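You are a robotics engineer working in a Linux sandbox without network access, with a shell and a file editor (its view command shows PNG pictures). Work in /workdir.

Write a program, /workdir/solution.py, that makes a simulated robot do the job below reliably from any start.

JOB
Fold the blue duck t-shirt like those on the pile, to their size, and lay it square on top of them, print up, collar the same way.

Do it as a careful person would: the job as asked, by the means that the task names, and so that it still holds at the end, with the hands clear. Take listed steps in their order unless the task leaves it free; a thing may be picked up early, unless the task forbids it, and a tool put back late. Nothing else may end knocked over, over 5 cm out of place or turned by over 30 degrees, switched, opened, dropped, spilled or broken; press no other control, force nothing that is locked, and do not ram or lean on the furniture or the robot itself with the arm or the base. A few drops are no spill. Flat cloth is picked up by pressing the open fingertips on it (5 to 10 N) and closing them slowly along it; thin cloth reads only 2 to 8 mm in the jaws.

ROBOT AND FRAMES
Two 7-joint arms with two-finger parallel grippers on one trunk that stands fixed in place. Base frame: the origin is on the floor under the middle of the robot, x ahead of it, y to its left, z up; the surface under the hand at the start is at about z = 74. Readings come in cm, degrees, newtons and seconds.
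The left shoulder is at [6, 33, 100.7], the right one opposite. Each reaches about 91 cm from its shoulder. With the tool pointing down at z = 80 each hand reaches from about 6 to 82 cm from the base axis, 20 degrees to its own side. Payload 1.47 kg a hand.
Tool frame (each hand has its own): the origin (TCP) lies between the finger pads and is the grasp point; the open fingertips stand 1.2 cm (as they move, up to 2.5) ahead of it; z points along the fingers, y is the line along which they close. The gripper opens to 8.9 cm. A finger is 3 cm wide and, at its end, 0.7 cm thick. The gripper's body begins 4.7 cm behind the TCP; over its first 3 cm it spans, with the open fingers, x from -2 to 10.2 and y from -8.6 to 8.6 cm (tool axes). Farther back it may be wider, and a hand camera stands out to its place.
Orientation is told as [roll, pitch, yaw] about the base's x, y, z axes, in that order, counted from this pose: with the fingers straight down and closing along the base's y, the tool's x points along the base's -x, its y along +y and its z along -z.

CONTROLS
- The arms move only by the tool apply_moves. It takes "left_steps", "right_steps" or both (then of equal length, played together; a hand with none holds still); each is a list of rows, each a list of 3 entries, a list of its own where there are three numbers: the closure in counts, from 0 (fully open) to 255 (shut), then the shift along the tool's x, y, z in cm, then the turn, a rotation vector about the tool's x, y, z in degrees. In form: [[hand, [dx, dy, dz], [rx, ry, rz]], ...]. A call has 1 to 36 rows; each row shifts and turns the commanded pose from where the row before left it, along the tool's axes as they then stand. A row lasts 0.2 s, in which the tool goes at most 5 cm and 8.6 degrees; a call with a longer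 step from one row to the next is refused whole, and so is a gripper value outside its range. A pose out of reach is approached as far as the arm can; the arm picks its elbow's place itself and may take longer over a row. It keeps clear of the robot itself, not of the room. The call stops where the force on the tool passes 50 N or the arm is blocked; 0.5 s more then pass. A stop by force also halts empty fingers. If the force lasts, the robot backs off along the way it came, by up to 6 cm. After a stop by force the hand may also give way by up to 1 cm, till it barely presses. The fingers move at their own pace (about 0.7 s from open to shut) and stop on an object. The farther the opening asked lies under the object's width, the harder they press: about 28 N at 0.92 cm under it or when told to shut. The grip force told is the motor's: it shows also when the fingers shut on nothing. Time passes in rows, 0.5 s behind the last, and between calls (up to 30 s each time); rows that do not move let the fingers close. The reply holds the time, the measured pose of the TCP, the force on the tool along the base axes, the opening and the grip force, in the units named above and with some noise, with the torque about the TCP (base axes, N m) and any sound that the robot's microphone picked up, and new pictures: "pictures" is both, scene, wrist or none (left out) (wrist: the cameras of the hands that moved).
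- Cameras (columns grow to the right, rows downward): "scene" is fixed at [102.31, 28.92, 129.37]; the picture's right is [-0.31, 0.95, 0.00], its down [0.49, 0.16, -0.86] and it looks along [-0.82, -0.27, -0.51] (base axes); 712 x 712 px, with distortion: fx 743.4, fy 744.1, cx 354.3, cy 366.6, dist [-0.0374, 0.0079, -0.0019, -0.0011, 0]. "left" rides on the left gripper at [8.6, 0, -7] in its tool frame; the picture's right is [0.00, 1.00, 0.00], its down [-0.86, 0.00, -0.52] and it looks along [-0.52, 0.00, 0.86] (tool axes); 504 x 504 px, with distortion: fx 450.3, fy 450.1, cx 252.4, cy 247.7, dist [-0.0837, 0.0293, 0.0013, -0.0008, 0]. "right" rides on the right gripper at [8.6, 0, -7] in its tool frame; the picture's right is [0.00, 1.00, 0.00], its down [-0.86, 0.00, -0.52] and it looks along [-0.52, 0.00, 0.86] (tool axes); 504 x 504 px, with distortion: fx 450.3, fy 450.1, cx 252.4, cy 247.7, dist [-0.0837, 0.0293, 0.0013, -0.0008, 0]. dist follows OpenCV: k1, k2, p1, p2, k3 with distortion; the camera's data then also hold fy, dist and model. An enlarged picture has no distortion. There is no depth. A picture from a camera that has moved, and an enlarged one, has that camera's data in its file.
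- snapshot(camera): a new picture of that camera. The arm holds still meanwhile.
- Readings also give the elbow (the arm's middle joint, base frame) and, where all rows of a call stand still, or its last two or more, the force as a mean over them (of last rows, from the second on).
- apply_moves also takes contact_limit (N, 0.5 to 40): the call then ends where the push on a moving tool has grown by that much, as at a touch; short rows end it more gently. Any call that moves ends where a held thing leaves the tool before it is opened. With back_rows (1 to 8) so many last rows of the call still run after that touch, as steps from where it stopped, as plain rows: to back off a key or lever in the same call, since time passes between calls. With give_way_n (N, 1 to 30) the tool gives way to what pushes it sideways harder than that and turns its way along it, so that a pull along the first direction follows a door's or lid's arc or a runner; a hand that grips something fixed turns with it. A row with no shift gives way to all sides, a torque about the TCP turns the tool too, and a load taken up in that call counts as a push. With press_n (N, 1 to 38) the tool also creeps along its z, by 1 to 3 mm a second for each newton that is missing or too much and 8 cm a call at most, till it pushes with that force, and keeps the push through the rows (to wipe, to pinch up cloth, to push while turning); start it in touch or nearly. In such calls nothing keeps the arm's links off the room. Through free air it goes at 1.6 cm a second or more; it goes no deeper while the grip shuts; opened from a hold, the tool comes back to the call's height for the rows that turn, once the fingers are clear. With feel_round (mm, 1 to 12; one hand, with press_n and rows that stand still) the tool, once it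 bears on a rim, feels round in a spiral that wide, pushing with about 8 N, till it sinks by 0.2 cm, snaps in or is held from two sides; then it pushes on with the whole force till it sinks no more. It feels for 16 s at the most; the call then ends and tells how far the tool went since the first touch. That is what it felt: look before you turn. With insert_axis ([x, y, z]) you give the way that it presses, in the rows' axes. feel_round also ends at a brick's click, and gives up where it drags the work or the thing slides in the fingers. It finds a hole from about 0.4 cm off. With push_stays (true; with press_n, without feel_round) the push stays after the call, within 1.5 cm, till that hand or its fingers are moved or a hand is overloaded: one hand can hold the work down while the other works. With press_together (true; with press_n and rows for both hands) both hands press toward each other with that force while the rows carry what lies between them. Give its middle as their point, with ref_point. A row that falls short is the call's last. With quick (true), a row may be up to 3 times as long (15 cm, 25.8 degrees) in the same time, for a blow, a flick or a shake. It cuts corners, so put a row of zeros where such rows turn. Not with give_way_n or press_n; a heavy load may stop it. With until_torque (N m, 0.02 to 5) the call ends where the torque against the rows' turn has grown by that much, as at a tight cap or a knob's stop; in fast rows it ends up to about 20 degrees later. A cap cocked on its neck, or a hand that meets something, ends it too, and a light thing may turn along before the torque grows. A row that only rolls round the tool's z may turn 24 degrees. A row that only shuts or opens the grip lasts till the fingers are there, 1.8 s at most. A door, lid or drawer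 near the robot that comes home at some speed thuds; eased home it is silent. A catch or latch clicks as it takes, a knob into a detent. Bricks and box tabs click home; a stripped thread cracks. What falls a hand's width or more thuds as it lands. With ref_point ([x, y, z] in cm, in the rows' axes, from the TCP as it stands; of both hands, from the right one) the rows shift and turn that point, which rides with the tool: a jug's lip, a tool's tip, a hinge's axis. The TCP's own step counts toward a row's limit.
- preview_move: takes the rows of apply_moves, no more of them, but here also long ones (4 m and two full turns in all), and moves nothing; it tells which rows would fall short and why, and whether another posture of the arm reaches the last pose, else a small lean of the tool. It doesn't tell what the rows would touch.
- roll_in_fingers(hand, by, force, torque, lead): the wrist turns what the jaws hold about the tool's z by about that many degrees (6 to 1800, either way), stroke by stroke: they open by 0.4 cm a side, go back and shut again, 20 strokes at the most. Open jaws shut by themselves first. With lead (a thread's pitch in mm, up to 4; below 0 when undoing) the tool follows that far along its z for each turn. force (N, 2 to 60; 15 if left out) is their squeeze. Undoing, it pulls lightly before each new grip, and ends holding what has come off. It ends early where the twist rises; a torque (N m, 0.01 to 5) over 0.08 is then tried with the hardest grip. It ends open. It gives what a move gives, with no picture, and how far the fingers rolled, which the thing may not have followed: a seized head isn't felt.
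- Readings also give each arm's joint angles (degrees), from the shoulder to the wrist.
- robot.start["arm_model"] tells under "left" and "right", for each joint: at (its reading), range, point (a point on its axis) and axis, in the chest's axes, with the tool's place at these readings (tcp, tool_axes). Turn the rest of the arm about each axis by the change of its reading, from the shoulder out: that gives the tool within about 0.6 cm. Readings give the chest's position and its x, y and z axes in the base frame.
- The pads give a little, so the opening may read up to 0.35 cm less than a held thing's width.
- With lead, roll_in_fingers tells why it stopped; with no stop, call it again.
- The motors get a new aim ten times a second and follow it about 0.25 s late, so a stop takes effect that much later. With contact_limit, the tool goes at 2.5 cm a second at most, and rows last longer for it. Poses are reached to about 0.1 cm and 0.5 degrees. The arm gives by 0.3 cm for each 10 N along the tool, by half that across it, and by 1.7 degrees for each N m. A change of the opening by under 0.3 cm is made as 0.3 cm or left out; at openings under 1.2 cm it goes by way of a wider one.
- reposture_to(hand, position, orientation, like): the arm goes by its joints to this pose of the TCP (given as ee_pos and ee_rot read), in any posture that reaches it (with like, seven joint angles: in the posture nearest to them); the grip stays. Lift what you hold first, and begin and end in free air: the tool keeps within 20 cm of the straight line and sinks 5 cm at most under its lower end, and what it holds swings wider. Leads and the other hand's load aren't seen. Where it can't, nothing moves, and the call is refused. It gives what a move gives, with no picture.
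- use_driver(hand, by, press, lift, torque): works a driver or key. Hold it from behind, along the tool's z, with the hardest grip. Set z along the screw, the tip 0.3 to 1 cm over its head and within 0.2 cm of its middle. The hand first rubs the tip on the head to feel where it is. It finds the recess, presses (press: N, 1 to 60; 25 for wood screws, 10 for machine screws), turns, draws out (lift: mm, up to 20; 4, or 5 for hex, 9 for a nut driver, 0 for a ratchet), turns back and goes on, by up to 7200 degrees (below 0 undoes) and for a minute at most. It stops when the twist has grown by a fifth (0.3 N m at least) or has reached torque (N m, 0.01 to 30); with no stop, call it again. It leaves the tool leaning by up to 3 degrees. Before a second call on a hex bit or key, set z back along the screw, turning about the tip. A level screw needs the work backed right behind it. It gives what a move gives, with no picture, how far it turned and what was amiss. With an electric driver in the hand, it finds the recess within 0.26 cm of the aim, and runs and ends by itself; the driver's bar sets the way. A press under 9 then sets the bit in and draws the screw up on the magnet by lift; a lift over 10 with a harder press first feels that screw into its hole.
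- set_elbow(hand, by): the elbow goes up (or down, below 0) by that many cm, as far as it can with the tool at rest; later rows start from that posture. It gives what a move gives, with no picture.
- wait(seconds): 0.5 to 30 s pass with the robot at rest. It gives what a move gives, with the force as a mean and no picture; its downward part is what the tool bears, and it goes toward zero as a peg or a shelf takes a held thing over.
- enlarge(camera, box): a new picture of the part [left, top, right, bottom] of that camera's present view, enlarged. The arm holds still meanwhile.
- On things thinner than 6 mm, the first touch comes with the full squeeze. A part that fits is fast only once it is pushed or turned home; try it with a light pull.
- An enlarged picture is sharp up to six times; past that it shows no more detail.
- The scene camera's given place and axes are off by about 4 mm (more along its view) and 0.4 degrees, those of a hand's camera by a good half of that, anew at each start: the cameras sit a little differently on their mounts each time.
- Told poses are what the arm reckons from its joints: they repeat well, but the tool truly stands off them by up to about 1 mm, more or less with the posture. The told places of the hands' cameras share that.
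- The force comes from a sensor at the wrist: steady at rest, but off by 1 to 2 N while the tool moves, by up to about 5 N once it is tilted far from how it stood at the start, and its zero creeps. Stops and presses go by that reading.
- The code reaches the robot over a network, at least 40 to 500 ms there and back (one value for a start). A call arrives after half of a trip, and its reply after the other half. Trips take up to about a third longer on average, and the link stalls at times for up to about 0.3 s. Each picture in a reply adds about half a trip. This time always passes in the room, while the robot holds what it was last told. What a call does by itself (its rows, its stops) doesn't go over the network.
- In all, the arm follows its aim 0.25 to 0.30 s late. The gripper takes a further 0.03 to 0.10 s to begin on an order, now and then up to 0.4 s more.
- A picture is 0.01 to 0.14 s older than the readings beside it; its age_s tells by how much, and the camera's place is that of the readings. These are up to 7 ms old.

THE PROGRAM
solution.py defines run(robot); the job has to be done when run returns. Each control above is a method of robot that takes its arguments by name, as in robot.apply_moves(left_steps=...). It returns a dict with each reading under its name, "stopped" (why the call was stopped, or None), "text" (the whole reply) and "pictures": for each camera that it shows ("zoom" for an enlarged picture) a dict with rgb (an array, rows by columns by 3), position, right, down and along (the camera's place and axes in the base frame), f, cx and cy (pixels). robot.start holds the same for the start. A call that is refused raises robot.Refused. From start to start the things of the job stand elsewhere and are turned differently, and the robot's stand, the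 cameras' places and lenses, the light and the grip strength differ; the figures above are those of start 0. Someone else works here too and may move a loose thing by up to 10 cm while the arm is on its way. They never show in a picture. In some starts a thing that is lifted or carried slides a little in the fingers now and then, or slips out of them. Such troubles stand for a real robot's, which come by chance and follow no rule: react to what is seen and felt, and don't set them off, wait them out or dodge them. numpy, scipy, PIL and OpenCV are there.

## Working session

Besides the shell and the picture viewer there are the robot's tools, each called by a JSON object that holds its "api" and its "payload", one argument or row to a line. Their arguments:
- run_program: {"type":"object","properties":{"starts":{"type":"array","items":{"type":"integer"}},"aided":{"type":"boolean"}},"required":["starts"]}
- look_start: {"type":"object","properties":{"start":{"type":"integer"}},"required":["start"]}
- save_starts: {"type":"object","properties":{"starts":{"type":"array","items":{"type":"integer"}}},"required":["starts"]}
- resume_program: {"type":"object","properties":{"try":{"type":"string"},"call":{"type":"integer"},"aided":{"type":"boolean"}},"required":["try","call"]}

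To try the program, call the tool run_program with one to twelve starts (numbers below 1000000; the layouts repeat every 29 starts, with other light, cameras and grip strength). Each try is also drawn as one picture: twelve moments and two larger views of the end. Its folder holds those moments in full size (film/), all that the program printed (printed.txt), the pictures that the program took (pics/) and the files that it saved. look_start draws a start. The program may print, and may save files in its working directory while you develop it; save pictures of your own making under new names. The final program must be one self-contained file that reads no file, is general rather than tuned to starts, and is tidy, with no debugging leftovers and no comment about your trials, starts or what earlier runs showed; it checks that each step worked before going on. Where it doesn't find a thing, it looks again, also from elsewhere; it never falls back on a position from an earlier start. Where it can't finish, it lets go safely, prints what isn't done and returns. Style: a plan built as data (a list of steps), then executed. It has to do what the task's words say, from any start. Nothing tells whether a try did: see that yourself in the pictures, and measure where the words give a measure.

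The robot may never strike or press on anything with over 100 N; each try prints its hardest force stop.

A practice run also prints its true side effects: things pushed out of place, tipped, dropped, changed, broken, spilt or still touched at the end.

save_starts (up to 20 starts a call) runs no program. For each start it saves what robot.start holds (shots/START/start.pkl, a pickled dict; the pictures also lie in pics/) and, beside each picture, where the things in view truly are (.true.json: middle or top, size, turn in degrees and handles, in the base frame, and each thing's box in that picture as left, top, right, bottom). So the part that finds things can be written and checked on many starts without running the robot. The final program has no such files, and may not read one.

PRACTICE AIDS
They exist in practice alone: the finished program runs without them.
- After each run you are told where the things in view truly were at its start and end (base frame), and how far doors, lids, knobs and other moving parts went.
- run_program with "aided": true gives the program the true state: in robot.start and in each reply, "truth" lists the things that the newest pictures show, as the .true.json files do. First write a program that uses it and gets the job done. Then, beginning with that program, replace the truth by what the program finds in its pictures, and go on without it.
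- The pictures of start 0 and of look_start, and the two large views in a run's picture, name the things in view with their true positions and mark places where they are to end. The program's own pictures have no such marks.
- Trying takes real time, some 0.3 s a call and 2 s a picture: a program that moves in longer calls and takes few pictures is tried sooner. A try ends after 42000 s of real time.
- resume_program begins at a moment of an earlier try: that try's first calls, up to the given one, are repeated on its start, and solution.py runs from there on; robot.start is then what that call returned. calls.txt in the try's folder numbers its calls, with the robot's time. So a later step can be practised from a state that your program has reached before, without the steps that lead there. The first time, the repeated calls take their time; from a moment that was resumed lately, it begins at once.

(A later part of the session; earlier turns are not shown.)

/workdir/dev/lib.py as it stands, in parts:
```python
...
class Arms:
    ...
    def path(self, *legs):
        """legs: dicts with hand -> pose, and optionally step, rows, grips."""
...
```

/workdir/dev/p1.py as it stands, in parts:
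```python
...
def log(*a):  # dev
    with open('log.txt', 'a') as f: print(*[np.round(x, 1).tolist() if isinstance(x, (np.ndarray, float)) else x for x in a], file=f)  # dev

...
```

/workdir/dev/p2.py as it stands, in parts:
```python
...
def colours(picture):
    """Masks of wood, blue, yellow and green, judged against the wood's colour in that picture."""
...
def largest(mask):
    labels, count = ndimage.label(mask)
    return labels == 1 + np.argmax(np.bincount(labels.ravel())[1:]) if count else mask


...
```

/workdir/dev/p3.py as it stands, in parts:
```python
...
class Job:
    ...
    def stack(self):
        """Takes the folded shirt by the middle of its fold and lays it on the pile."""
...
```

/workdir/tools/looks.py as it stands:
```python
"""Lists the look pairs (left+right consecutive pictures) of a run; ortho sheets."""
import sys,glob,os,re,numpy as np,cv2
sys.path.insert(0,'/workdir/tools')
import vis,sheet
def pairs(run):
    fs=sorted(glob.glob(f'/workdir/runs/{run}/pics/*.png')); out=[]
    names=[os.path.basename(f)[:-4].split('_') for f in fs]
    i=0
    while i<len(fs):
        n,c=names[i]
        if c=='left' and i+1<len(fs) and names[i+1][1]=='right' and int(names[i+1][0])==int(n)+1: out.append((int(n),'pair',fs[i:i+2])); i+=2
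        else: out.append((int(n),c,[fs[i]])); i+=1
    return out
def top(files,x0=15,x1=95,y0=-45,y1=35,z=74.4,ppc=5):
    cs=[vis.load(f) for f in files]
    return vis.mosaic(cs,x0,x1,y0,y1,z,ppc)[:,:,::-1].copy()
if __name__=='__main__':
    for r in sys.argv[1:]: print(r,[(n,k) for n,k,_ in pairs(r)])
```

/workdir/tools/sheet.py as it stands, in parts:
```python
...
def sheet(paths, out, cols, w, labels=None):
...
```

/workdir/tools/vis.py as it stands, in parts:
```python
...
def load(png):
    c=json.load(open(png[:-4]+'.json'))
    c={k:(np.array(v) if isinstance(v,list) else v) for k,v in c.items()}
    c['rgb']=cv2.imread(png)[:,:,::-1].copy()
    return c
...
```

View /workdir/tmp/a.png

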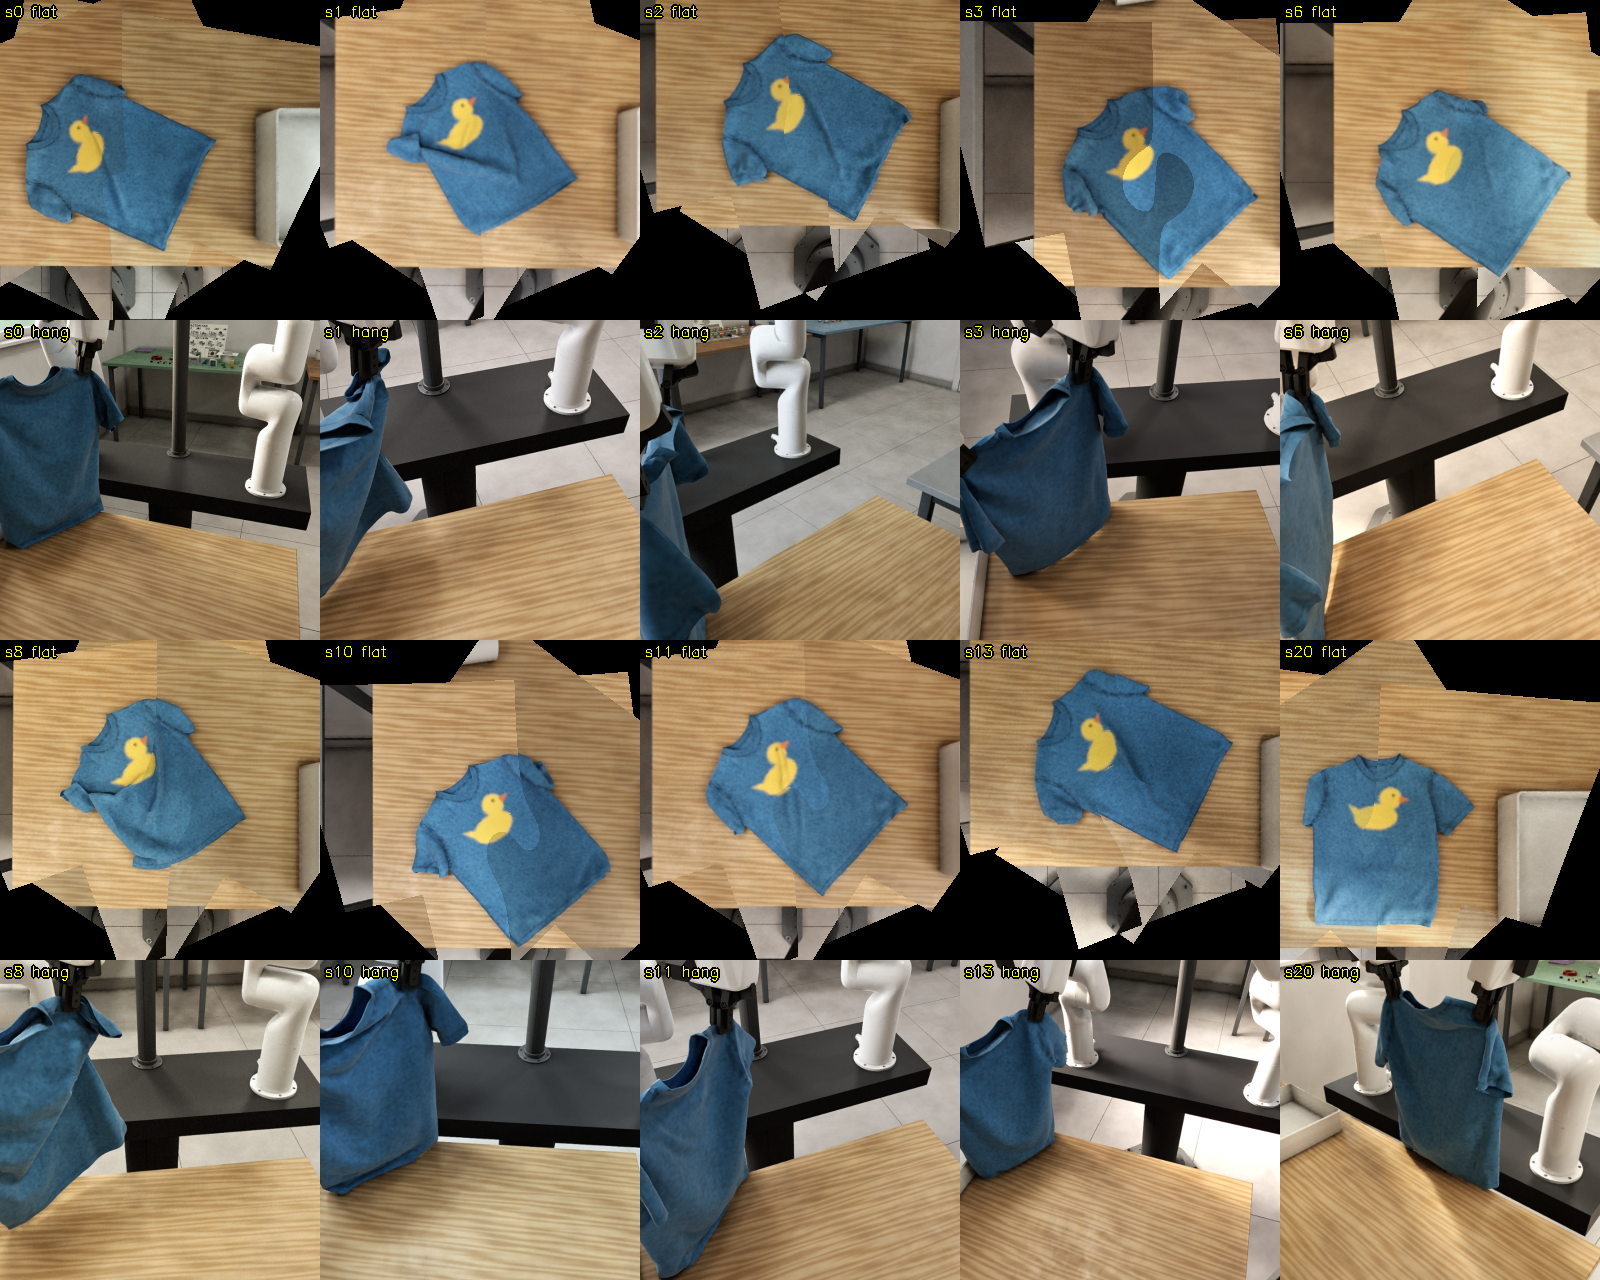

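```bash
cd /workdir; cat > tmp/v3.py <<'EOF'
import sys; sys.path.insert(0,'/workdir/tools')
import looks,sheet,cv2,vis,numpy as np
L={0:(124,57.5,1),2:(126,58,2.6),3:(126,57.8,-4.6),6:(97,56.4,3.8),10:(124,58,-1),11:(126,56.8,3.5),13:(97,58.2,.3),20:(103,48.4,12.6)}
K={0:(136,55.8,6.7),3:(138,52,4),10:(136,57,7),11:(138,54.4,9),13:(111,56,6),20:(117,58,7.6)}
ims=[];labs=[]
for s,(n,x,y) in L.items():
    P={n:f for n,k,f in looks.pairs(f'018_start{s}') if k=='pair'}
    ims.append(looks.top(P[n][:1],x-25,x+25,y-25,y+25,z=74.8,ppc=8)); labs.append(f's{s} strip')
for s,(n,x,y) in K.items():
    P={n:f for n,k,f in looks.pairs(f'018_start{s}') if k=='pair'}
    ims.append(looks.top(P[n][1:],x-16,x+16,y-16,y+16,z=75.4,ppc=12.5)); labs.append(f's{s} packet')
for s,n in ((0,131),(20,111)):
    ims.append(cv2.imread(f'/workdir/runs/018_start{s}/pics/{n:03d}_scene.png')); labs.append(f's{s} hang half')
sheet.sheet(ims,'/workdir/tmp/a.png',4,400,labs)
EOF
python3 tmp/v3.py
```

```text
(no output)
```

View /workdir/tmp/a.png

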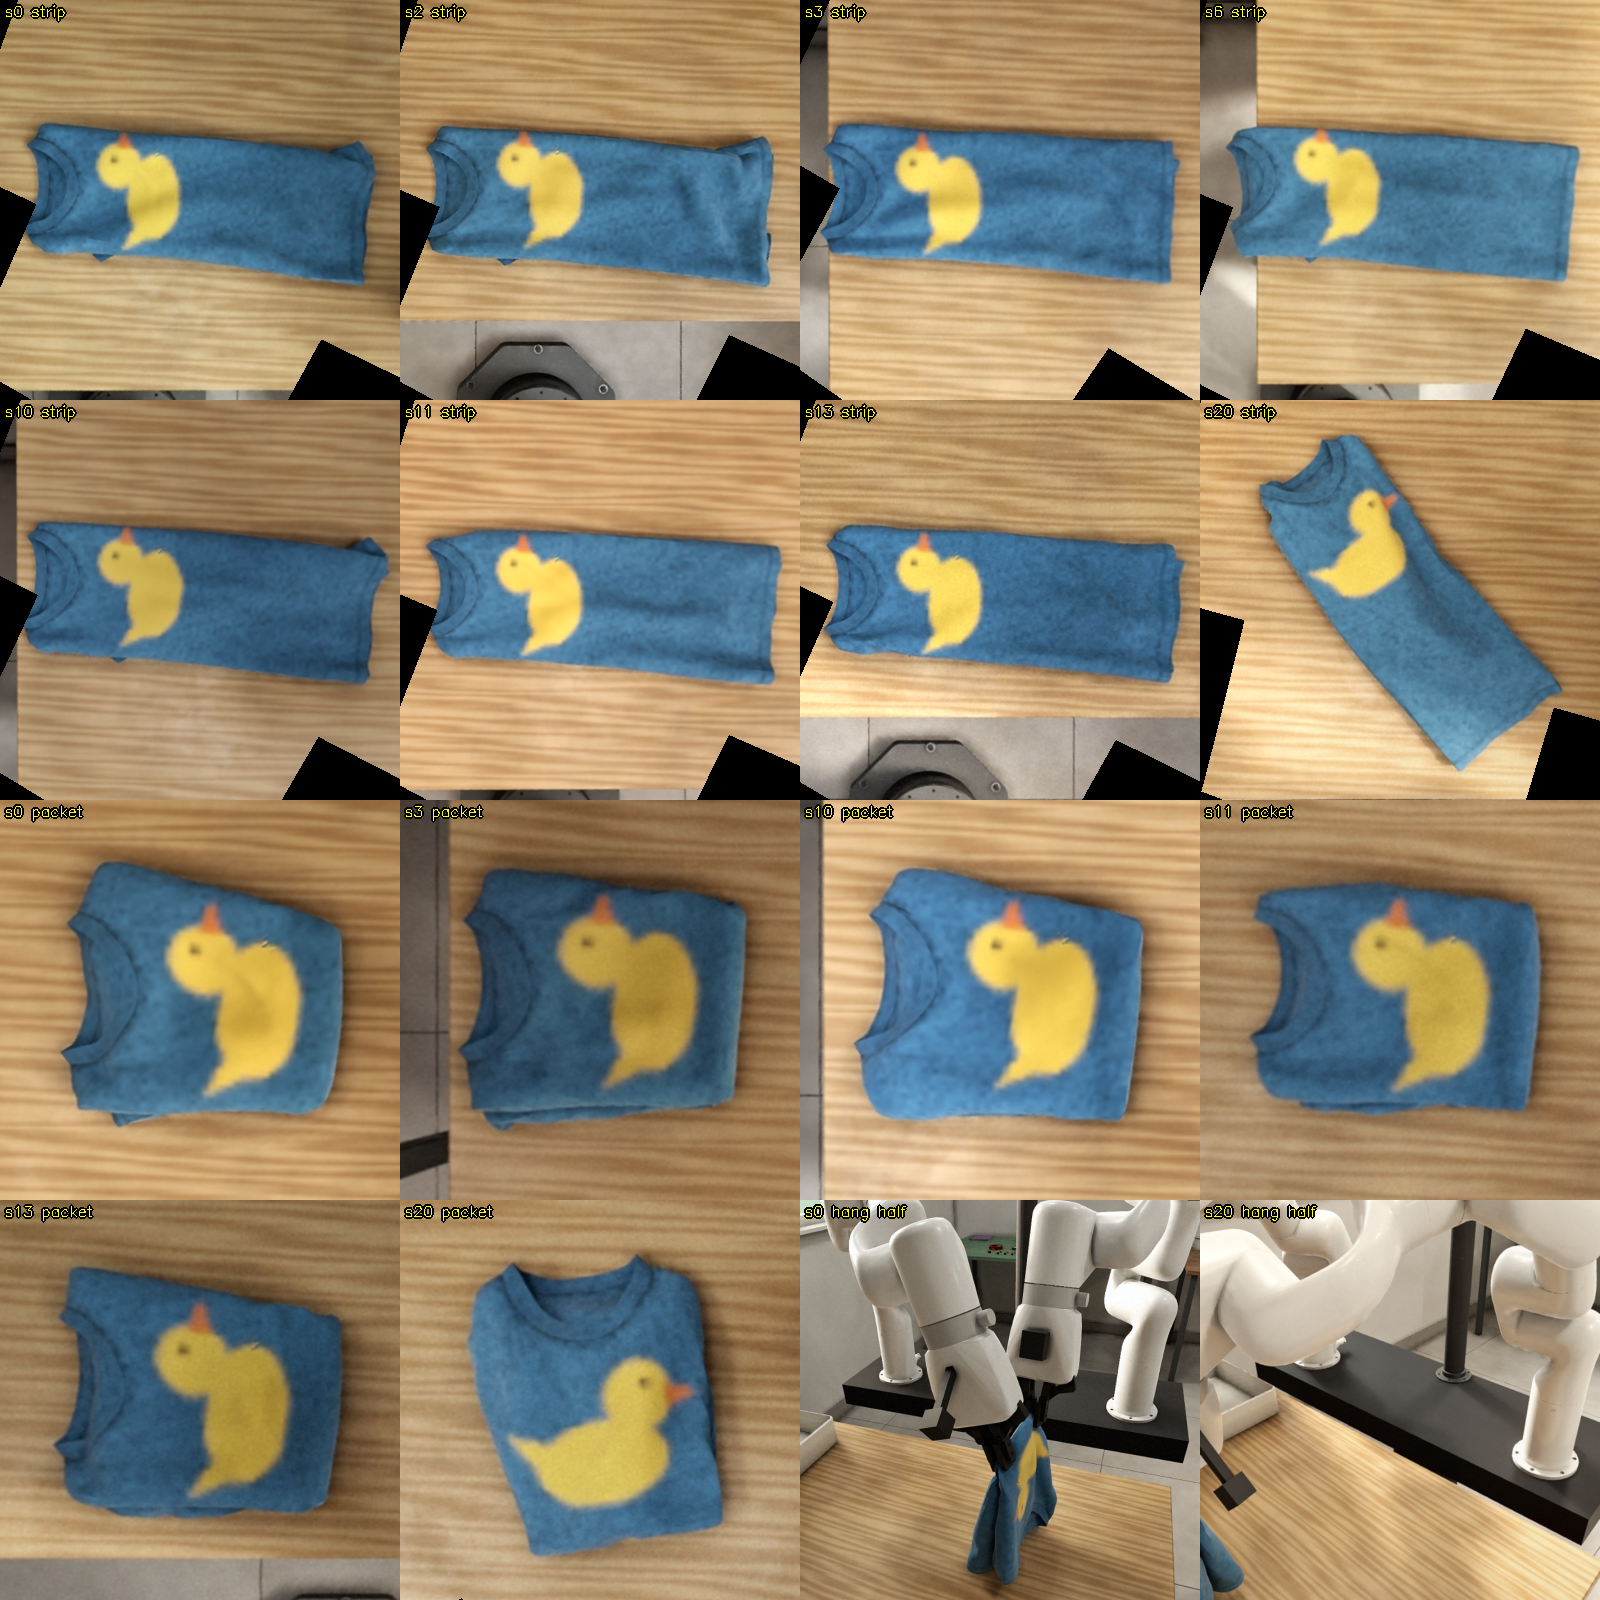

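```bash
cd /workdir; cat > tmp/v4.py <<'EOF'
import sys; sys.path.insert(0,'/workdir/tools')
import looks,sheet,cv2,vis,numpy as np
K={0:(148,54,-73.6),2:(138,63.8,-84),11:(150,54.1,-83.5),20:(129,43.8,-63.2)}
ims=[];labs=[]
for row in (0,1):
  for s,(n,x,y) in K.items():
    f=f'/workdir/runs/018_start{s}/pics/{(n if row else 10):03d}_right.png'
    im=looks.top([f],x-16,x+16,y-16,y+16,z=(79.8 if row else 77.7),ppc=12.5)
    a=np.radians(1.8); R=np.array([[np.cos(a),np.sin(a)],[-np.sin(a),np.cos(a)]])
    c=np.array([[1,1],[1,-1],[-1,-1],[-1,1]])*[21.3/2,17.4/2]@R
    cv2.polylines(im,[np.int32(np.stack([(16-c[:,1])*12.5,(16-c[:,0])*12.5],1))],True,(255,255,255),1)
    ims.append(im); labs.append(f's{s}')
sheet.sheet(ims,'/workdir/tmp/a.png',4,400,labs)
EOF
python3 tmp/v4.py
cat > tmp/c1.py <<'EOF'
import sys; sys.path[:0]=['/workdir/tools','/workdir']
import looks,vis,numpy as np,cv2,solution as S
for s,n in ((0,136),(3,138),(6,97),(10,136),(11,138),(13,111),(20,117),(8,114),(2,126)):
    P={n:f for n,k,f in looks.pairs(f'018_start{s}') if k=='pair'}
    for f in P[n]:
        c=vis.load(f); r,g,b=np.moveaxis(cv2.GaussianBlur(c['rgb'],(0,0),.7)+1.,-1,0)
        m=S.colours(c)
        blue=S.largest(m['blue']); hole=S.ndimage.binary_erosion(S.largest(S.ndimage.binary_fill_holes(S.ndimage.binary_closing(blue,iterations=8))&~blue),iterations=4)
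        warm=(r>g)&(b<.75*r)&(b<.88*g)&(r>50)
        p=lambda v,k:np.round(np.percentile(v[k],[5,50,95]),2)
        print(s,f[-9:],'wood r/g',p(r/g,warm),'b/g',p(b/g,warm),'| duck r/g',p(r/g,hole),'b/g',p(b/g,hole),'g',np.median(g[hole]),'found',round((m['yellow']&hole).sum()/hole.sum(),2))
EOF
python3 tmp/c1.py
```

```text
0 _left.png wood r/g [1.12 1.2  1.29] b/g [0.61 0.68 0.76] | duck r/g [1.08 1.12 1.15] b/g [0.39 0.44 0.62] g 186.0 found 0.8
0 right.png wood r/g [1.2  1.29 1.39] b/g [0.59 0.65 0.72] | duck r/g [1.14 1.2  1.24] b/g [0.37 0.42 0.65] g 186.0 found 0.8
3 _left.png wood r/g [1.14 1.21 1.3 ] b/g [0.64 0.71 0.79] | duck r/g [1.08 1.15 1.19] b/g [0.41 0.46 0.66] g 212.0 found 0.46
3 right.png wood r/g [1.21 1.3  1.39] b/g [0.59 0.66 0.76] | duck r/g [1.17 1.23 1.27] b/g [0.37 0.43 0.67] g 142.0 found 0.45Traceback (most recent call last):
  File "/workdir/tmp/c1.py", line 11, in <module>
    print(s,f[-9:],'wood r/g',p(r/g,warm),'b/g',p(b/g,warm),'| duck r/g',p(r/g,hole),'b/g',p(b/g,hole),'g',np.median(g[hole]),'found',round((m['yellow']&hole).sum()/hole.sum(),2))
                                                                         ~^^^^^^^^^^
  File "/workdir/tmp/c1.py", line 10, in <lambda>
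    p=lambda v,k:np.round(np.percentile(v[k],[5,50,95]),2)
                          ~~~~~~~~~~~~~^^^^^^^^^^^^^^^^
    return _quantile_unchecked(
        a, q, axis, out, overwrite_input, method, keepdims, weights)
    return _ureduce(a,
                    func=_quantile_ureduce_func,
    ...<5 lines>...
                    overwrite_input=overwrite_input,
                    method=method)
    r = func(a, **kwargs)
    result = _quantile(arr,
                       quantiles=q,
    ...<2 lines>...
                       out=out,
                       weights=wgt)
    slices_having_nans = np.isnan(arr[-1, ...])
                                  ~~~^^^^^^^^^
IndexError: index -1 is out of bounds for axis 0 with size 0
```

View /workdir/tmp/a.png

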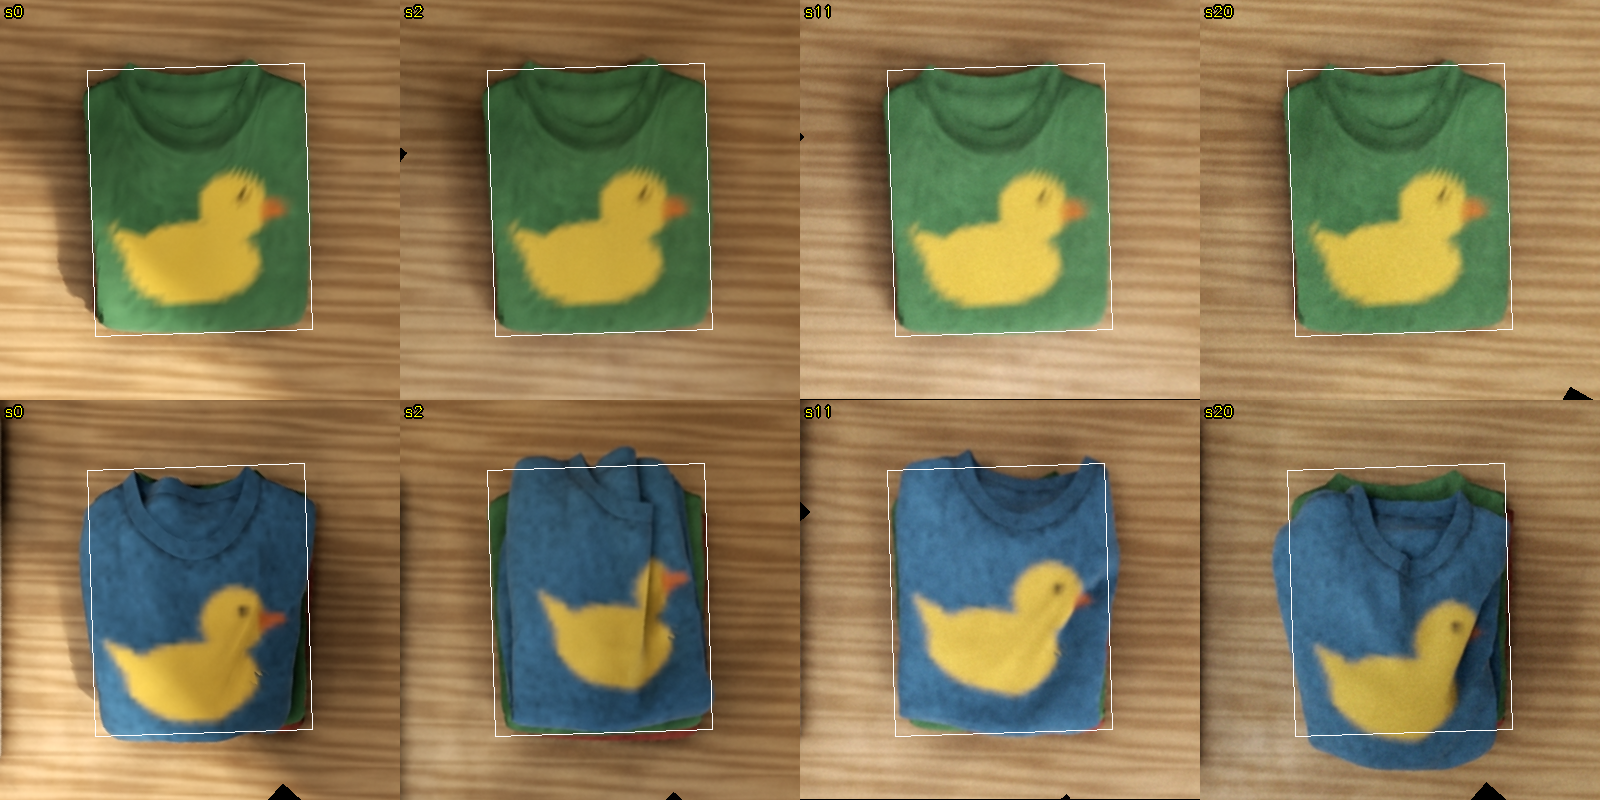

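```bash
cd /workdir; cat > tmp/v5.py <<'EOF'
import sys,re; sys.path.insert(0,'/workdir/tools')
import looks,sheet,cv2,numpy as np
L={0:[(49,56),(81,87)],1:[(50,58)],2:[(50,58),(83,90)],3:[(51,58),(83,89)],5:[(50,58),(83,90)],6:[(49,57)],8:[(51,59),(84,91)],10:[(48,56),(81,87)],11:[(50,57),(82,89)],13:[(50,57)],16:[(49,56),(81,87)],20:[(56,64)]}
for k,(side,out) in enumerate((('left','a'),('right','b'))):
  ims=[];labs=[]
  for s,ns in L.items():
    t=open(f'/workdir/runs/018_start{s}/log.txt').read()
    tips=[eval(x) for x in re.findall(r'tip %s (\[.*?\])'%side,t)]; spans=re.findall(r'span ([\d.]+)\n',t)
    for i,n in enumerate(ns):
        x,y=tips[i]; yc=y+(-14 if k==0 else 14)
        im=looks.top([f'/workdir/runs/018_start{s}/pics/{n[k]:03d}_{side}.png'],x-20,x+20,yc-20,yc+20,ppc=8)
        cv2.circle(im,(int((yc+20-y)*8),160),4,(0,0,255),-1)
        ims.append(im); labs.append(f's{s}-{i+1} span {spans[2*i+k]}')
  sheet.sheet(ims,f'/workdir/tmp/{out}.png',5,320,labs)
EOF
python3 tmp/v5.py
```

```text
(no output)
```

View /workdir/tmp/a.png

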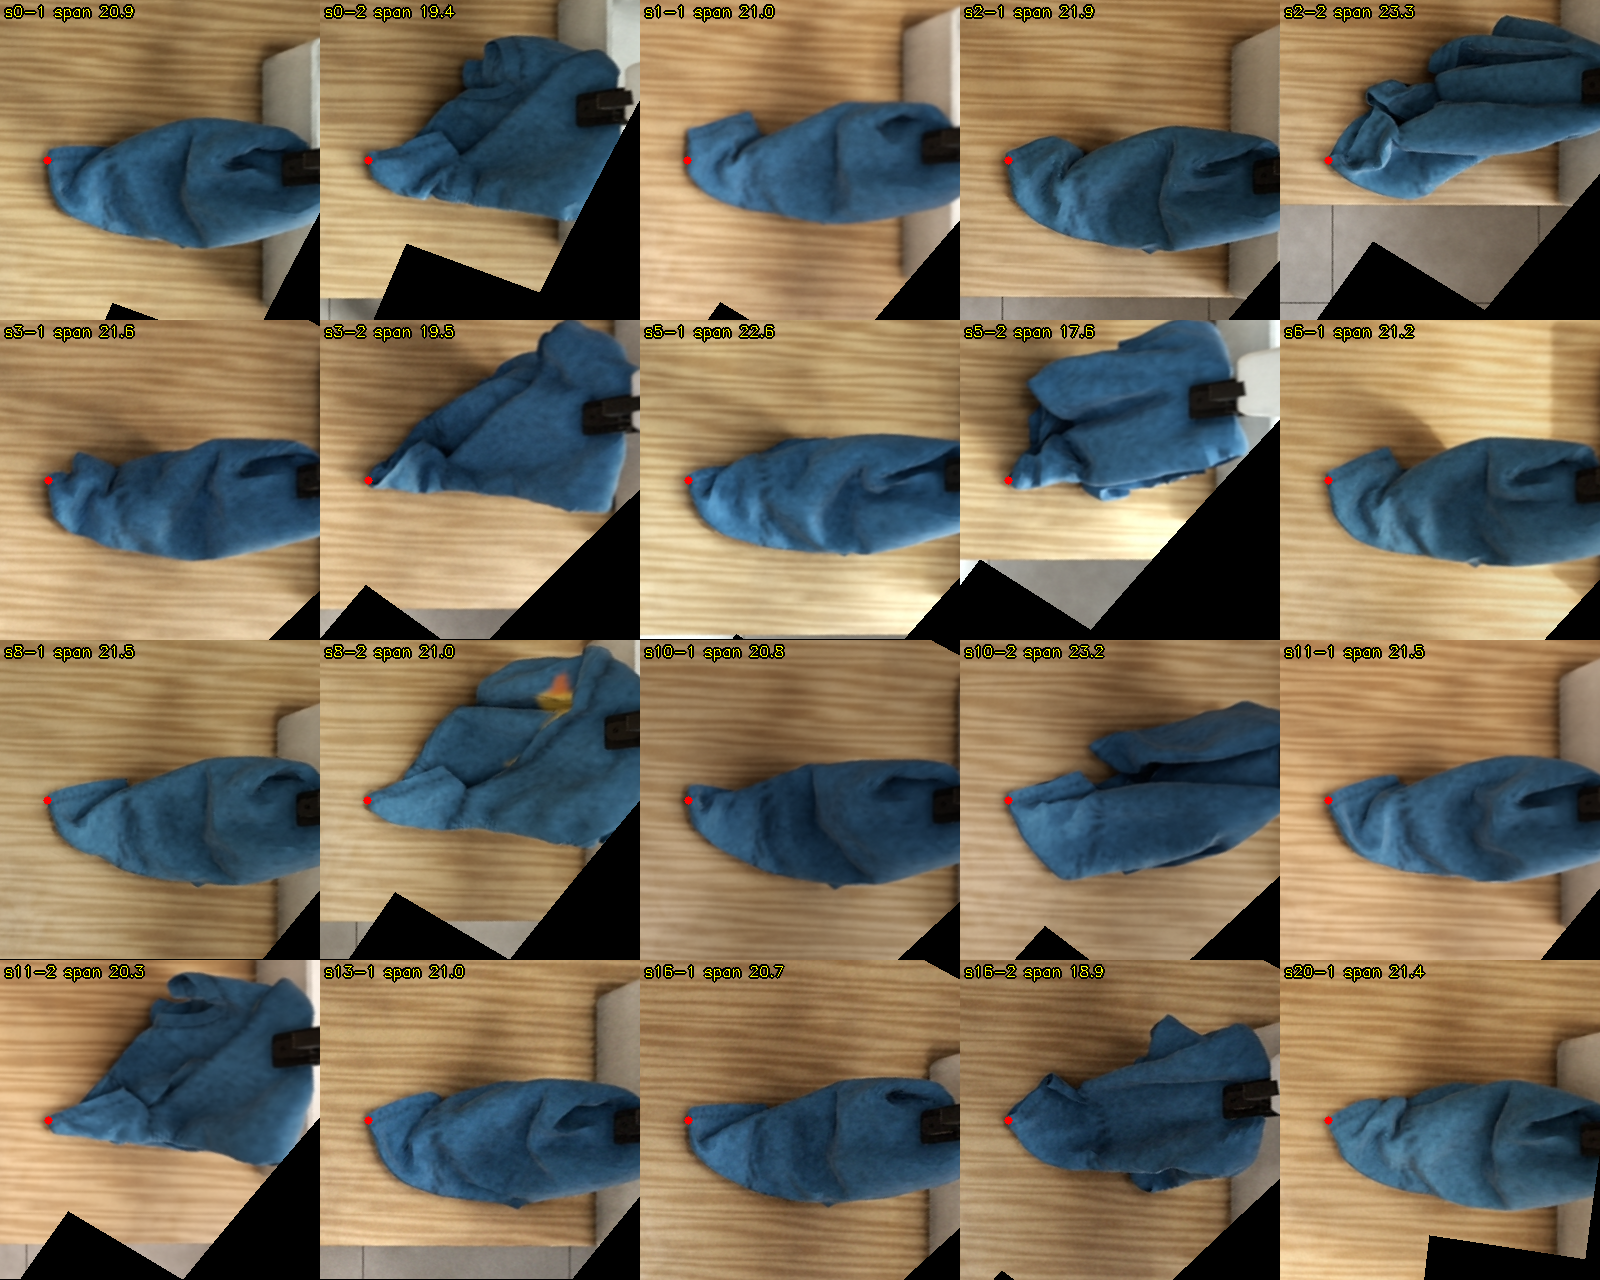

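View /workdir/tmp/b.png

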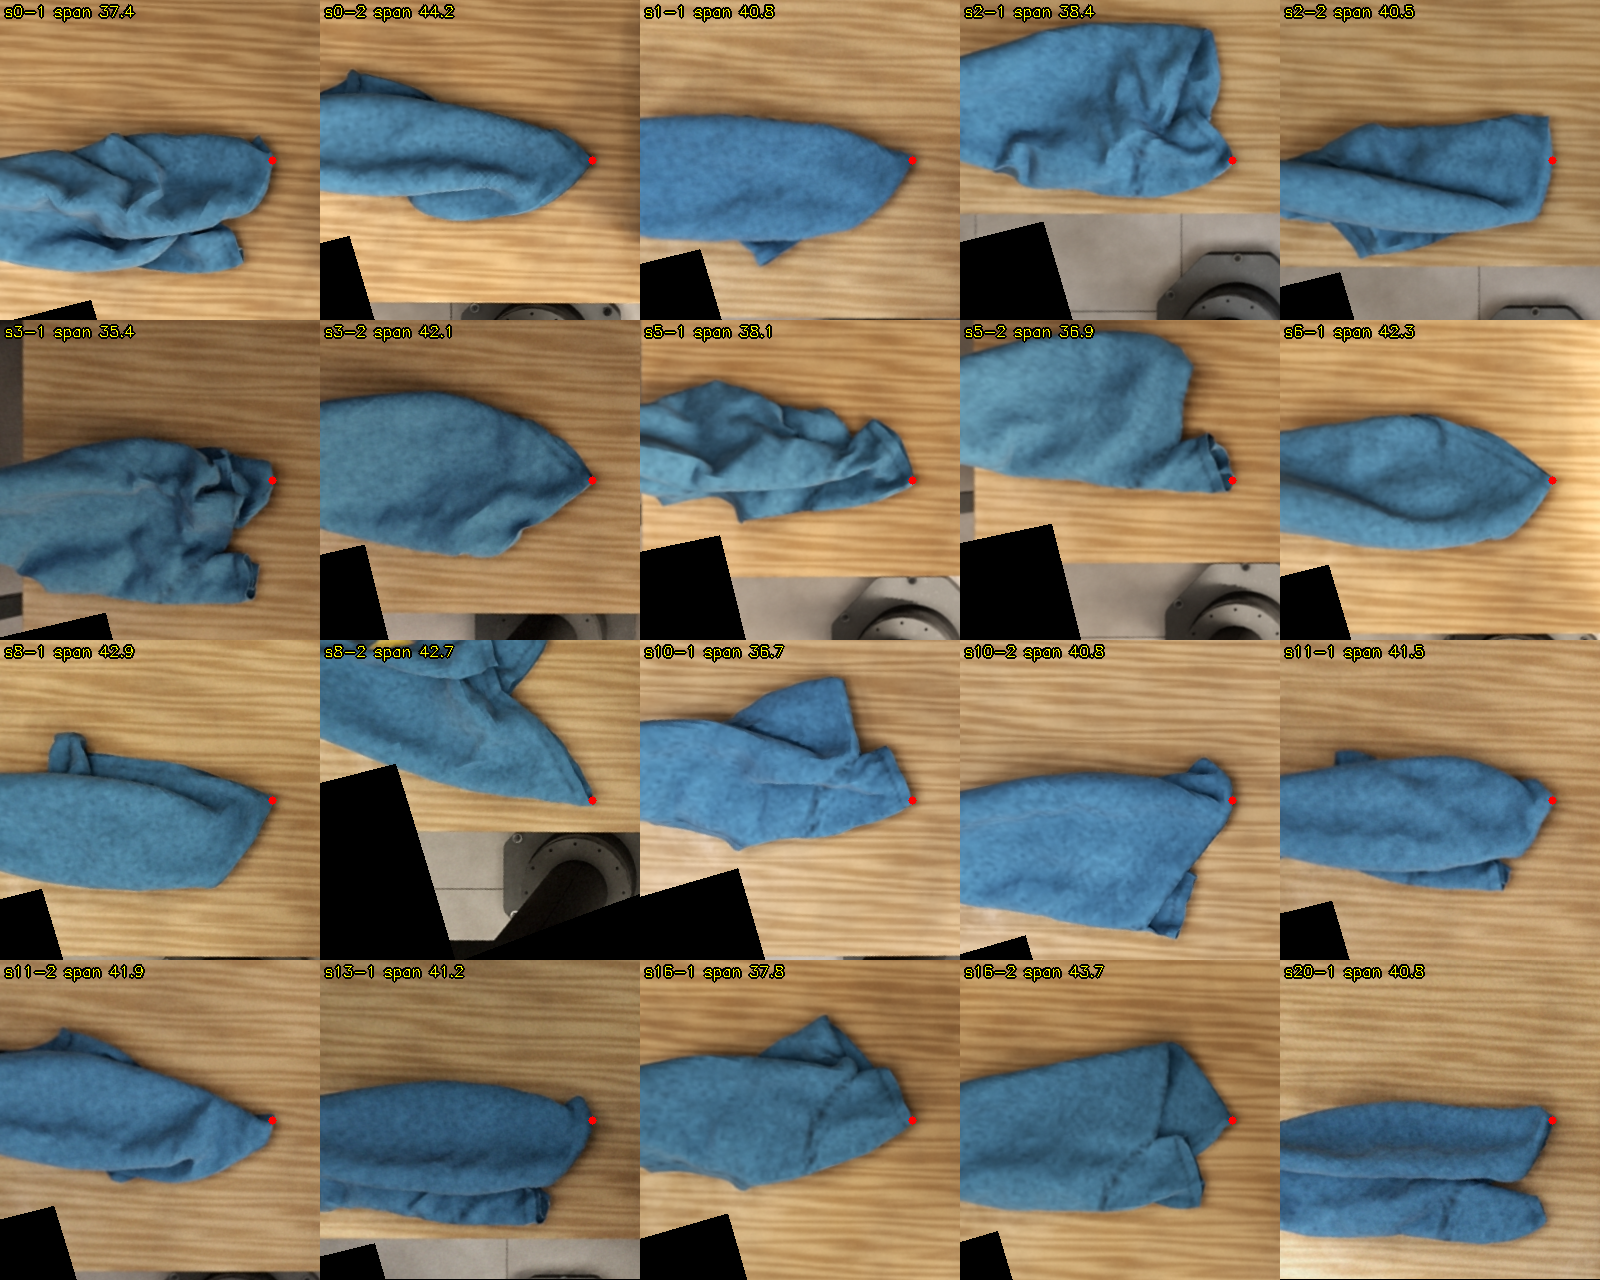

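```bash
cd /workdir; cat > tmp/l1.py <<'EOF'
import re,sys,glob
for d in sys.argv[1:]:
    out=[];step=None;last=None
    for l in open(f'/workdir/runs/{d}/log.txt'):
        if l.startswith('STEP'): out.append('\n   '+l[5:18]+':'); continue
        m=re.findall(r'([LR]) \[.*?\] Fz(-?\d+) o=([\d.]+)',l)
        if m:
            o=[f'{h}{v}({f})' for h,f,v in m if float(v)<1.5]
            if o: out.append('/'.join(o))
    print(d,' '.join(out).replace('\n   find the shir:','').replace('\n   slide the tra:',' tray'))
EOF
python3 tmp/l1.py 018_start{0,1,2,3,5,6,8,10,11,13,16,20}; sed -n '/STEP shake/,/STEP lay it flat/p' runs/018_start1/log.txt | sed 's/ j\[[^]]*\]//g' | cut -c1-150
```

```text
018_start0   tray R0.37(0) R0.0(0) R0.0(0) R0.0(-0) 
   shake the shi: R0.0(0) R0.0(-0) R0.68(0) R0.68(-1) R0.68(0) R0.68(-0) L0.48(4)/R0.65(-0) L0.48(4) L0.48(-1) L0.48(0) L0.48(0) L0.48(-0)/R0.65(4) L0.48(-0)/R0.65(-0) 
   shake the shi: R0.75(13) R0.71(-1) R0.71(-0) R0.71(-0) L0.44(5)/R0.71(-0) L0.44(5) L0.44(-1) L0.44(-0) L0.44(-0) L0.44(-0)/R0.41(4) L0.44(-0)/R0.41(-0) 
   lay it flat, : L0.27(3)/R0.31(4) L0.24(-0)/R0.31(-0) 
   fold the side: L0.48(4)/R0.44(3) L0.48(-0)/R0.44(-0) 
   fold it in ha: L0.71(5)/R0.75(6) L0.68(0)/R0.65(-0) 
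   lay it on the: R0.85(8) R0.68(-1)  tray R0.37(0)
018_start1   tray R0.36(0) R0.0(0) R0.0(0) R0.0(-0) 
   shake the shi: R0.0(0) R0.0(-0) R0.76(0) R0.72(-0) R0.72(0) R0.72(-0) L0.56(5)/R0.72(0) L0.56(5) L0.52(-1) L0.52(-0) L0.52(-0) L0.52(-0)/R0.4(3) L0.52(0)/R0.4(-0) 
   lay it flat, : L0.56(11)/R0.28(3) L0.48(-0)/R0.28(0) 
   lay it flat, : 
   lay it flat, :
018_start2   tray R0.36(-0) R0.0(-0) R0.0(0) R0.0(0) 
   shake the shi: R0.0(0) R0.0(0) R0.65(0) R0.61(-0) R0.61(-0) R0.61(-0) L0.43(1)/R0.61(-0) L0.43(0) L0.43(-0) L0.43(-0) L0.43(-0) L0.43(0)/R0.47(3) L0.43(-0)/R0.47(-0) 
   shake the shi: R0.43(8) R0.43(-0) R0.43(0) R0.43(-0) L0.47(3)/R0.43(-0) L0.47(3) L0.47(-0) L0.43(0) L0.43(-0) L0.43(0)/R0.5(5) L0.43(-0)/R0.5(-1) 
   lay it flat, : L0.36(5)/R0.32(3) L0.36(-0)/R0.32(-0) 
   fold the side: L0.4(4)/R0.79(4) L0.36(-1)/R0.4(-0) 
   fold it in ha: 
   lay it on the: R0.76(5) R0.72(-2)  tray R0.36(-0)
018_start3   tray R0.36(-0) R0.0(0) R0.0(1) R0.0(0) 
   shake the shi: R0.0(0) R0.0(0) R0.68(0) R0.68(-0) R0.68(0) R0.68(-0) L0.68(0)/R0.68(-0) L0.68(1) L0.64(-1) L0.64(-0) L0.64(-0) L0.64(-0)/R0.64(9) L0.64(-0)/R0.44(-0) 
   shake the shi: R1.08(18) R1.04(-0) R1.04(-0) R1.04(-0) L0.48(2)/R1.04(-0) L0.48(2) L0.48(-1) L0.44(-0) L0.44(-0) L0.44(-0)/R0.36(3) L0.44(-0)/R0.36(-0) 
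   lay it flat, : L0.36(3)/R0.32(3) L0.36(-1)/R0.32(0) 
   fold the side: L0.4(4)/R0.4(3) L0.36(-0)/R0.4(-0) 
   fold it in ha: L0.68(3)/R0.72(4) L0.68(0)/R0.72(-0)
018_start5   tray R0.36(0) R0.0(0) R0.0(1) R0.0(-0) 
   shake the shi: R0.0(0) R0.0(0) R0.72(0) R0.69(-1) R0.69(-0) R0.69(0) L0.48(2)/R0.69(-0) L0.48(2) L0.45(-0) L0.45(0) L0.45(-0) L0.45(-0)/R0.45(4) L0.45(-0)/R0.45(-0) 
   shake the shi: R0.75(16) R0.72(-0) R0.72(-0) R0.72(-0) L0.6(0)/R0.72(-0) L0.6(0) L0.48(-1) L0.48(0) L0.48(-0) L0.48(-1)/R0.6(4) L0.48(-0)/R0.6(-0)
018_start6   tray R0.36(0) R0.0(0) R0.0(0) R0.0(0) 
   shake the shi: R0.0(0) R0.0(1) R0.72(0) R0.72(-0) R0.72(0) R0.72(0) L0.44(3)/R0.72(-0) L0.44(3) L0.44(0) L0.44(-0) L0.44(-0) L0.44(-0)/R0.44(4) L0.44(0)/R0.44(0) 
   lay it flat, : L0.4(6)/R0.32(3) L0.4(0)/R0.32(-0) 
   fold the side: L0.44(3)/R0.4(5) L0.44(-0)/R0.4(0) 
   shake the shi: L0.72(11) L0.68(0) L0.68(-0) L0.68(-0) L0.68(0) L0.68(0) L0.68(0) L0.68(0) L0.68(0) L0.68(0) L0.68(0) L0.68(0) L0.68(0) L0.68(0)
018_start8   tray R0.35(-0) R0.0(0) R0.0(0) R0.0(-0) 
   shake the shi: R0.0(0) R0.0(-0) R0.67(0) R0.67(-1) R0.67(1) R0.67(-1) L0.61(2)/R0.67(-0) L0.61(2) L0.49(-2) L0.49(-0) L0.49(-0) L0.49(0)/R0.52(4) L0.43(-0)/R0.49(-0) 
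   shake the shi: R0.81(15) R0.75(-0) R0.75(0) R0.75(-0) L0.52(4)/R0.75(-0) L0.52(4) L0.52(-2) L0.52(-0) L0.52(-0) L0.52(-0)/R0.41(5) L0.52(-1)/R0.41(0) 
   lay it flat, : L0.41(6)/R0.32(3) L0.41(-1)/R0.32(0) 
   lay it flat, : 
   lay it flat, :
018_start10   tray R0.36(0) R0.0(-0) R0.0(-0) R0.0(-1) 
   shake the shi: R0.0(0) R0.0(0) R0.72(0) R0.68(-1) R0.68(-0) R0.68(-0) L0.55(3)/R0.68(-0) L0.55(3) L0.55(-1) L0.55(-0) L0.55(-0) L0.55(0)/R0.48(3) L0.55(-0)/R0.48(-0) 
   shake the shi: R0.43(10) R0.43(-1) R0.43(-0) R0.43(-0) L0.43(4)/R0.43(-0) L0.43(4) L0.43(-0) L0.43(0) L0.43(-0) L0.43(0)/R0.53(3) L0.43(0)/R0.53(-0) 
   lay it flat, : L0.32(3)/R0.2(3) L0.32(-0)/R0.2(-0) 
   fold the side: L0.43(3)/R0.4(4) L0.43(0)/R0.4(-0) 
   fold it in ha: L0.65(3)/R0.68(3) L0.65(-0)/R0.65(-0)
018_start11   tray R0.36(-0) R0.0(0) R0.0(1) R0.0(-0) 
   shake the shi: R0.0(0) R0.0(-0) R0.68(0) R0.68(-2) R0.68(-1) R0.68(-0) L0.52(3)/R0.68(-0) L0.52(3) L0.52(1) L0.48(-0) L0.48(-0) L0.48(0)/R0.72(6) L0.48(-0)/R0.72(-1) 
   shake the shi: R0.8(13) R0.8(-1) R0.76(0) R0.76(-1) L0.48(2)/R0.76(-0) L0.48(2) L0.48(1) L0.48(-0) L0.48(-0) L0.48(0)/R0.64(3) L0.48(-0)/R0.6(-0) 
   lay it flat, : L0.24(4)/R0.32(3) L0.24(1)/R0.32(-1) 
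   fold the side: L0.44(4)/R0.44(3) L0.44(0)/R0.44(0) 
   fold it in ha: L0.64(3)/R0.68(4) L0.64(0)/R0.64(-0) 
   lay it on the: R0.76(6) R0.68(-0)  tray R0.36(0)
018_start13   tray R0.36(1) R0.0(0) R0.0(0) R0.0(0) 
   shake the shi: R0.0(1) R0.0(0) R0.64(0) R0.64(-0) R0.64(-0) R0.64(0) L0.44(4)/R0.64(-0) L0.44(4) L0.44(-1) L0.44(0) L0.44(-0) L0.44(-0)/R0.6(6) L0.44(-1)/R0.52(0) 
   lay it flat, : L0.24(2)/R0.32(3) L0.24(-1)/R0.32(-0) 
   fold the side: L0.44(3)/R0.36(5) L0.44(-0)/R0.36(0) 
   fold it in ha: L0.6(3)/R0.68(4) L0.6(-0)/R0.68(0) 
   shake the shi: L1.48(16) L1.36(-1) L1.32(-1) L1.32(0) L1.32(-2) L1.32(-3) L1.32(-4) L1.32(-4) L1.32(-3) L1.32(-3) L1.32(-3) L1.32(-3) L1.32(-3) L1.32(-3)
018_start16   tray R0.36(-0) R0.0(0) R0.0(-0) R0.0(-0) 
   shake the shi: R0.0(-1) R0.0(-0) R0.68(0) R0.68(-0) R0.68(-1) R0.68(-0) L0.64(4)/R0.68(-0) L0.64(4) L0.64(-0) L0.6(-0) L0.6(-0) L0.6(-0)/R0.64(6) L0.6(-1)/R0.6(-0) 
   shake the shi: R0.76(16) R0.68(-1) R0.68(-0) R0.68(-1) L0.36(3)/R0.68(-0) L0.36(3) L0.36(-0) L0.36(-1) L0.36(-0) L0.36(-1)/R0.4(2) L0.36(-0)/R0.4(-1)
018_start20   tray R0.36(-0) R0.0(0) R0.0(0) R0.0(-0) 
   shake the shi: R0.0(-1) R0.0(-1) R0.68(0) R0.65(0) R0.65(-0) R0.65(-0) L0.48(4)/R0.65(-0) L0.48(4) L0.48(-1) L0.48(-0) L0.48(-0) L0.48(-0)/R0.68(6) L0.48(-0)/R0.65(-0) 
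   lay it flat, : L0.32(3)/R0.24(2) L0.32(-0)/R0.24(-0) 
   fold the side: L0.44(2)/R0.36(2) L0.44(0)/R0.36(-1) 
   fold it in ha: L0.68(3)/R0.44(2) L0.68(-0)/R0.44(-0) 
   lay it on the: R0.95(10) R0.8(-1)  tray R0.36(-0)
STEP shake the shirt out t 59.0 real 693
  settle t=60.1 real=697  L [36.0 42.0 112.5] Fz0 o=8.88 R [47.9 -24.3 96.4] Fz0 o=0.0
  settle t=62.6 real=709  L [36.0 42.0 112.5] Fz0 o=8.88 R [50.0 -52.7 115.9] Fz-0 o=0.0
   t=65.0 real=716  L [36.0 42.0 112.5] Fz0 o=8.88 R [49.9 -52.9 116.1] Fz0 o=8.88
look [55.5, -51.9] area 249 duck 0 True
  settle t=66.6 real=725  L [36.0 42.0 112.5] Fz0 o=8.88 R [49.9 -52.9 116.1] Fz0 o=8.88
  settle t=68.1 real=733  L [36.0 42.0 112.5] Fz0 o=8.88 R [48.0 -54.1 101.3] Fz1 o=8.88
   t=75.8 real=1292  L [36.0 42.0 112.5] Fz0 o=8.88 R [55.6 -51.8 80.8] Fz0 o=0.76
   t=79.2 real=1456  L [36.0 42.0 116.5] Fz-0 o=8.88 R [51.1 7.8 123.4] Fz-0 o=0.72
   t=82.3 real=1674  L [47.0 11.6 119.9] Fz-0 o=8.88 R [55.0 -30.0 90.6] Fz0 o=0.72
tip left [55.2, -12.1] [0.3, -1.0]
   t=85.9 real=2033  L [56.2 -14.5 81.2] Fz-0 o=5.48 R [55.0 -30.1 90.6] Fz-0 o=0.72
   t=89.5 real=2375  L [56.3 -14.4 76.9] Fz5 o=0.56 R [55.0 -30.1 90.6] Fz0 o=0.72
span 21.0
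   t=91.9 real=2575  L [56.3 -14.4 76.9] Fz5 o=0.56 R [54.9 -30.3 90.5] Fz0 o=5.0
   t=95.8 real=2866  L [51.0 -22.4 128.4] Fz-1 o=0.52 R [35.9 -55.9 116.4] Fz0 o=8.88
   t=99.0 real=3108  L [54.9 21.9 90.4] Fz-0 o=0.52 R [46.8 -26.9 120.1] Fz0 o=8.88
tip right [52.7, -18.8] [-0.3, 1.0]
   t=101.5 real=3259  L [54.9 21.9 90.4] Fz-0 o=0.52 R [52.2 -16.3 81.3] Fz0 o=5.48
   t=105.3 real=3579  L [54.8 21.9 90.4] Fz-0 o=0.52 R [52.3 -16.2 76.7] Fz3 o=0.4
span 40.8
   t=108.7 real=3838  L [65.8 16.0 109.7] Fz0 o=0.52 R [65.8 -26.0 110.0] Fz-0 o=0.4
   t=112.9 real=4070  L [36.0 20.9 96.4] Fz0 o=5.36 R [36.0 -30.9 96.4] Fz0 o=5.36
  settle t=116.3 real=4078  L [44.0 10.0 124.1] Fz-0 o=5.36 R [36.0 -30.9 96.4] Fz0 o=5.36
  settle t=119.9 real=4090  L [44.0 10.0 124.0] Fz-0 o=5.36 R [44.0 -20.0 124.0] Fz0 o=5.36
   t=121.5 real=4095  L [44.0 9.9 123.9] Fz-0 o=8.88 R [44.0 -19.9 123.9] Fz0 o=8.84
look [44.4, -3.3] area 783 duck 0 True
neck 3.0 [50.2, 11.0] 50.8
STEP lay it flat, print up t 121.5 real 4099
```

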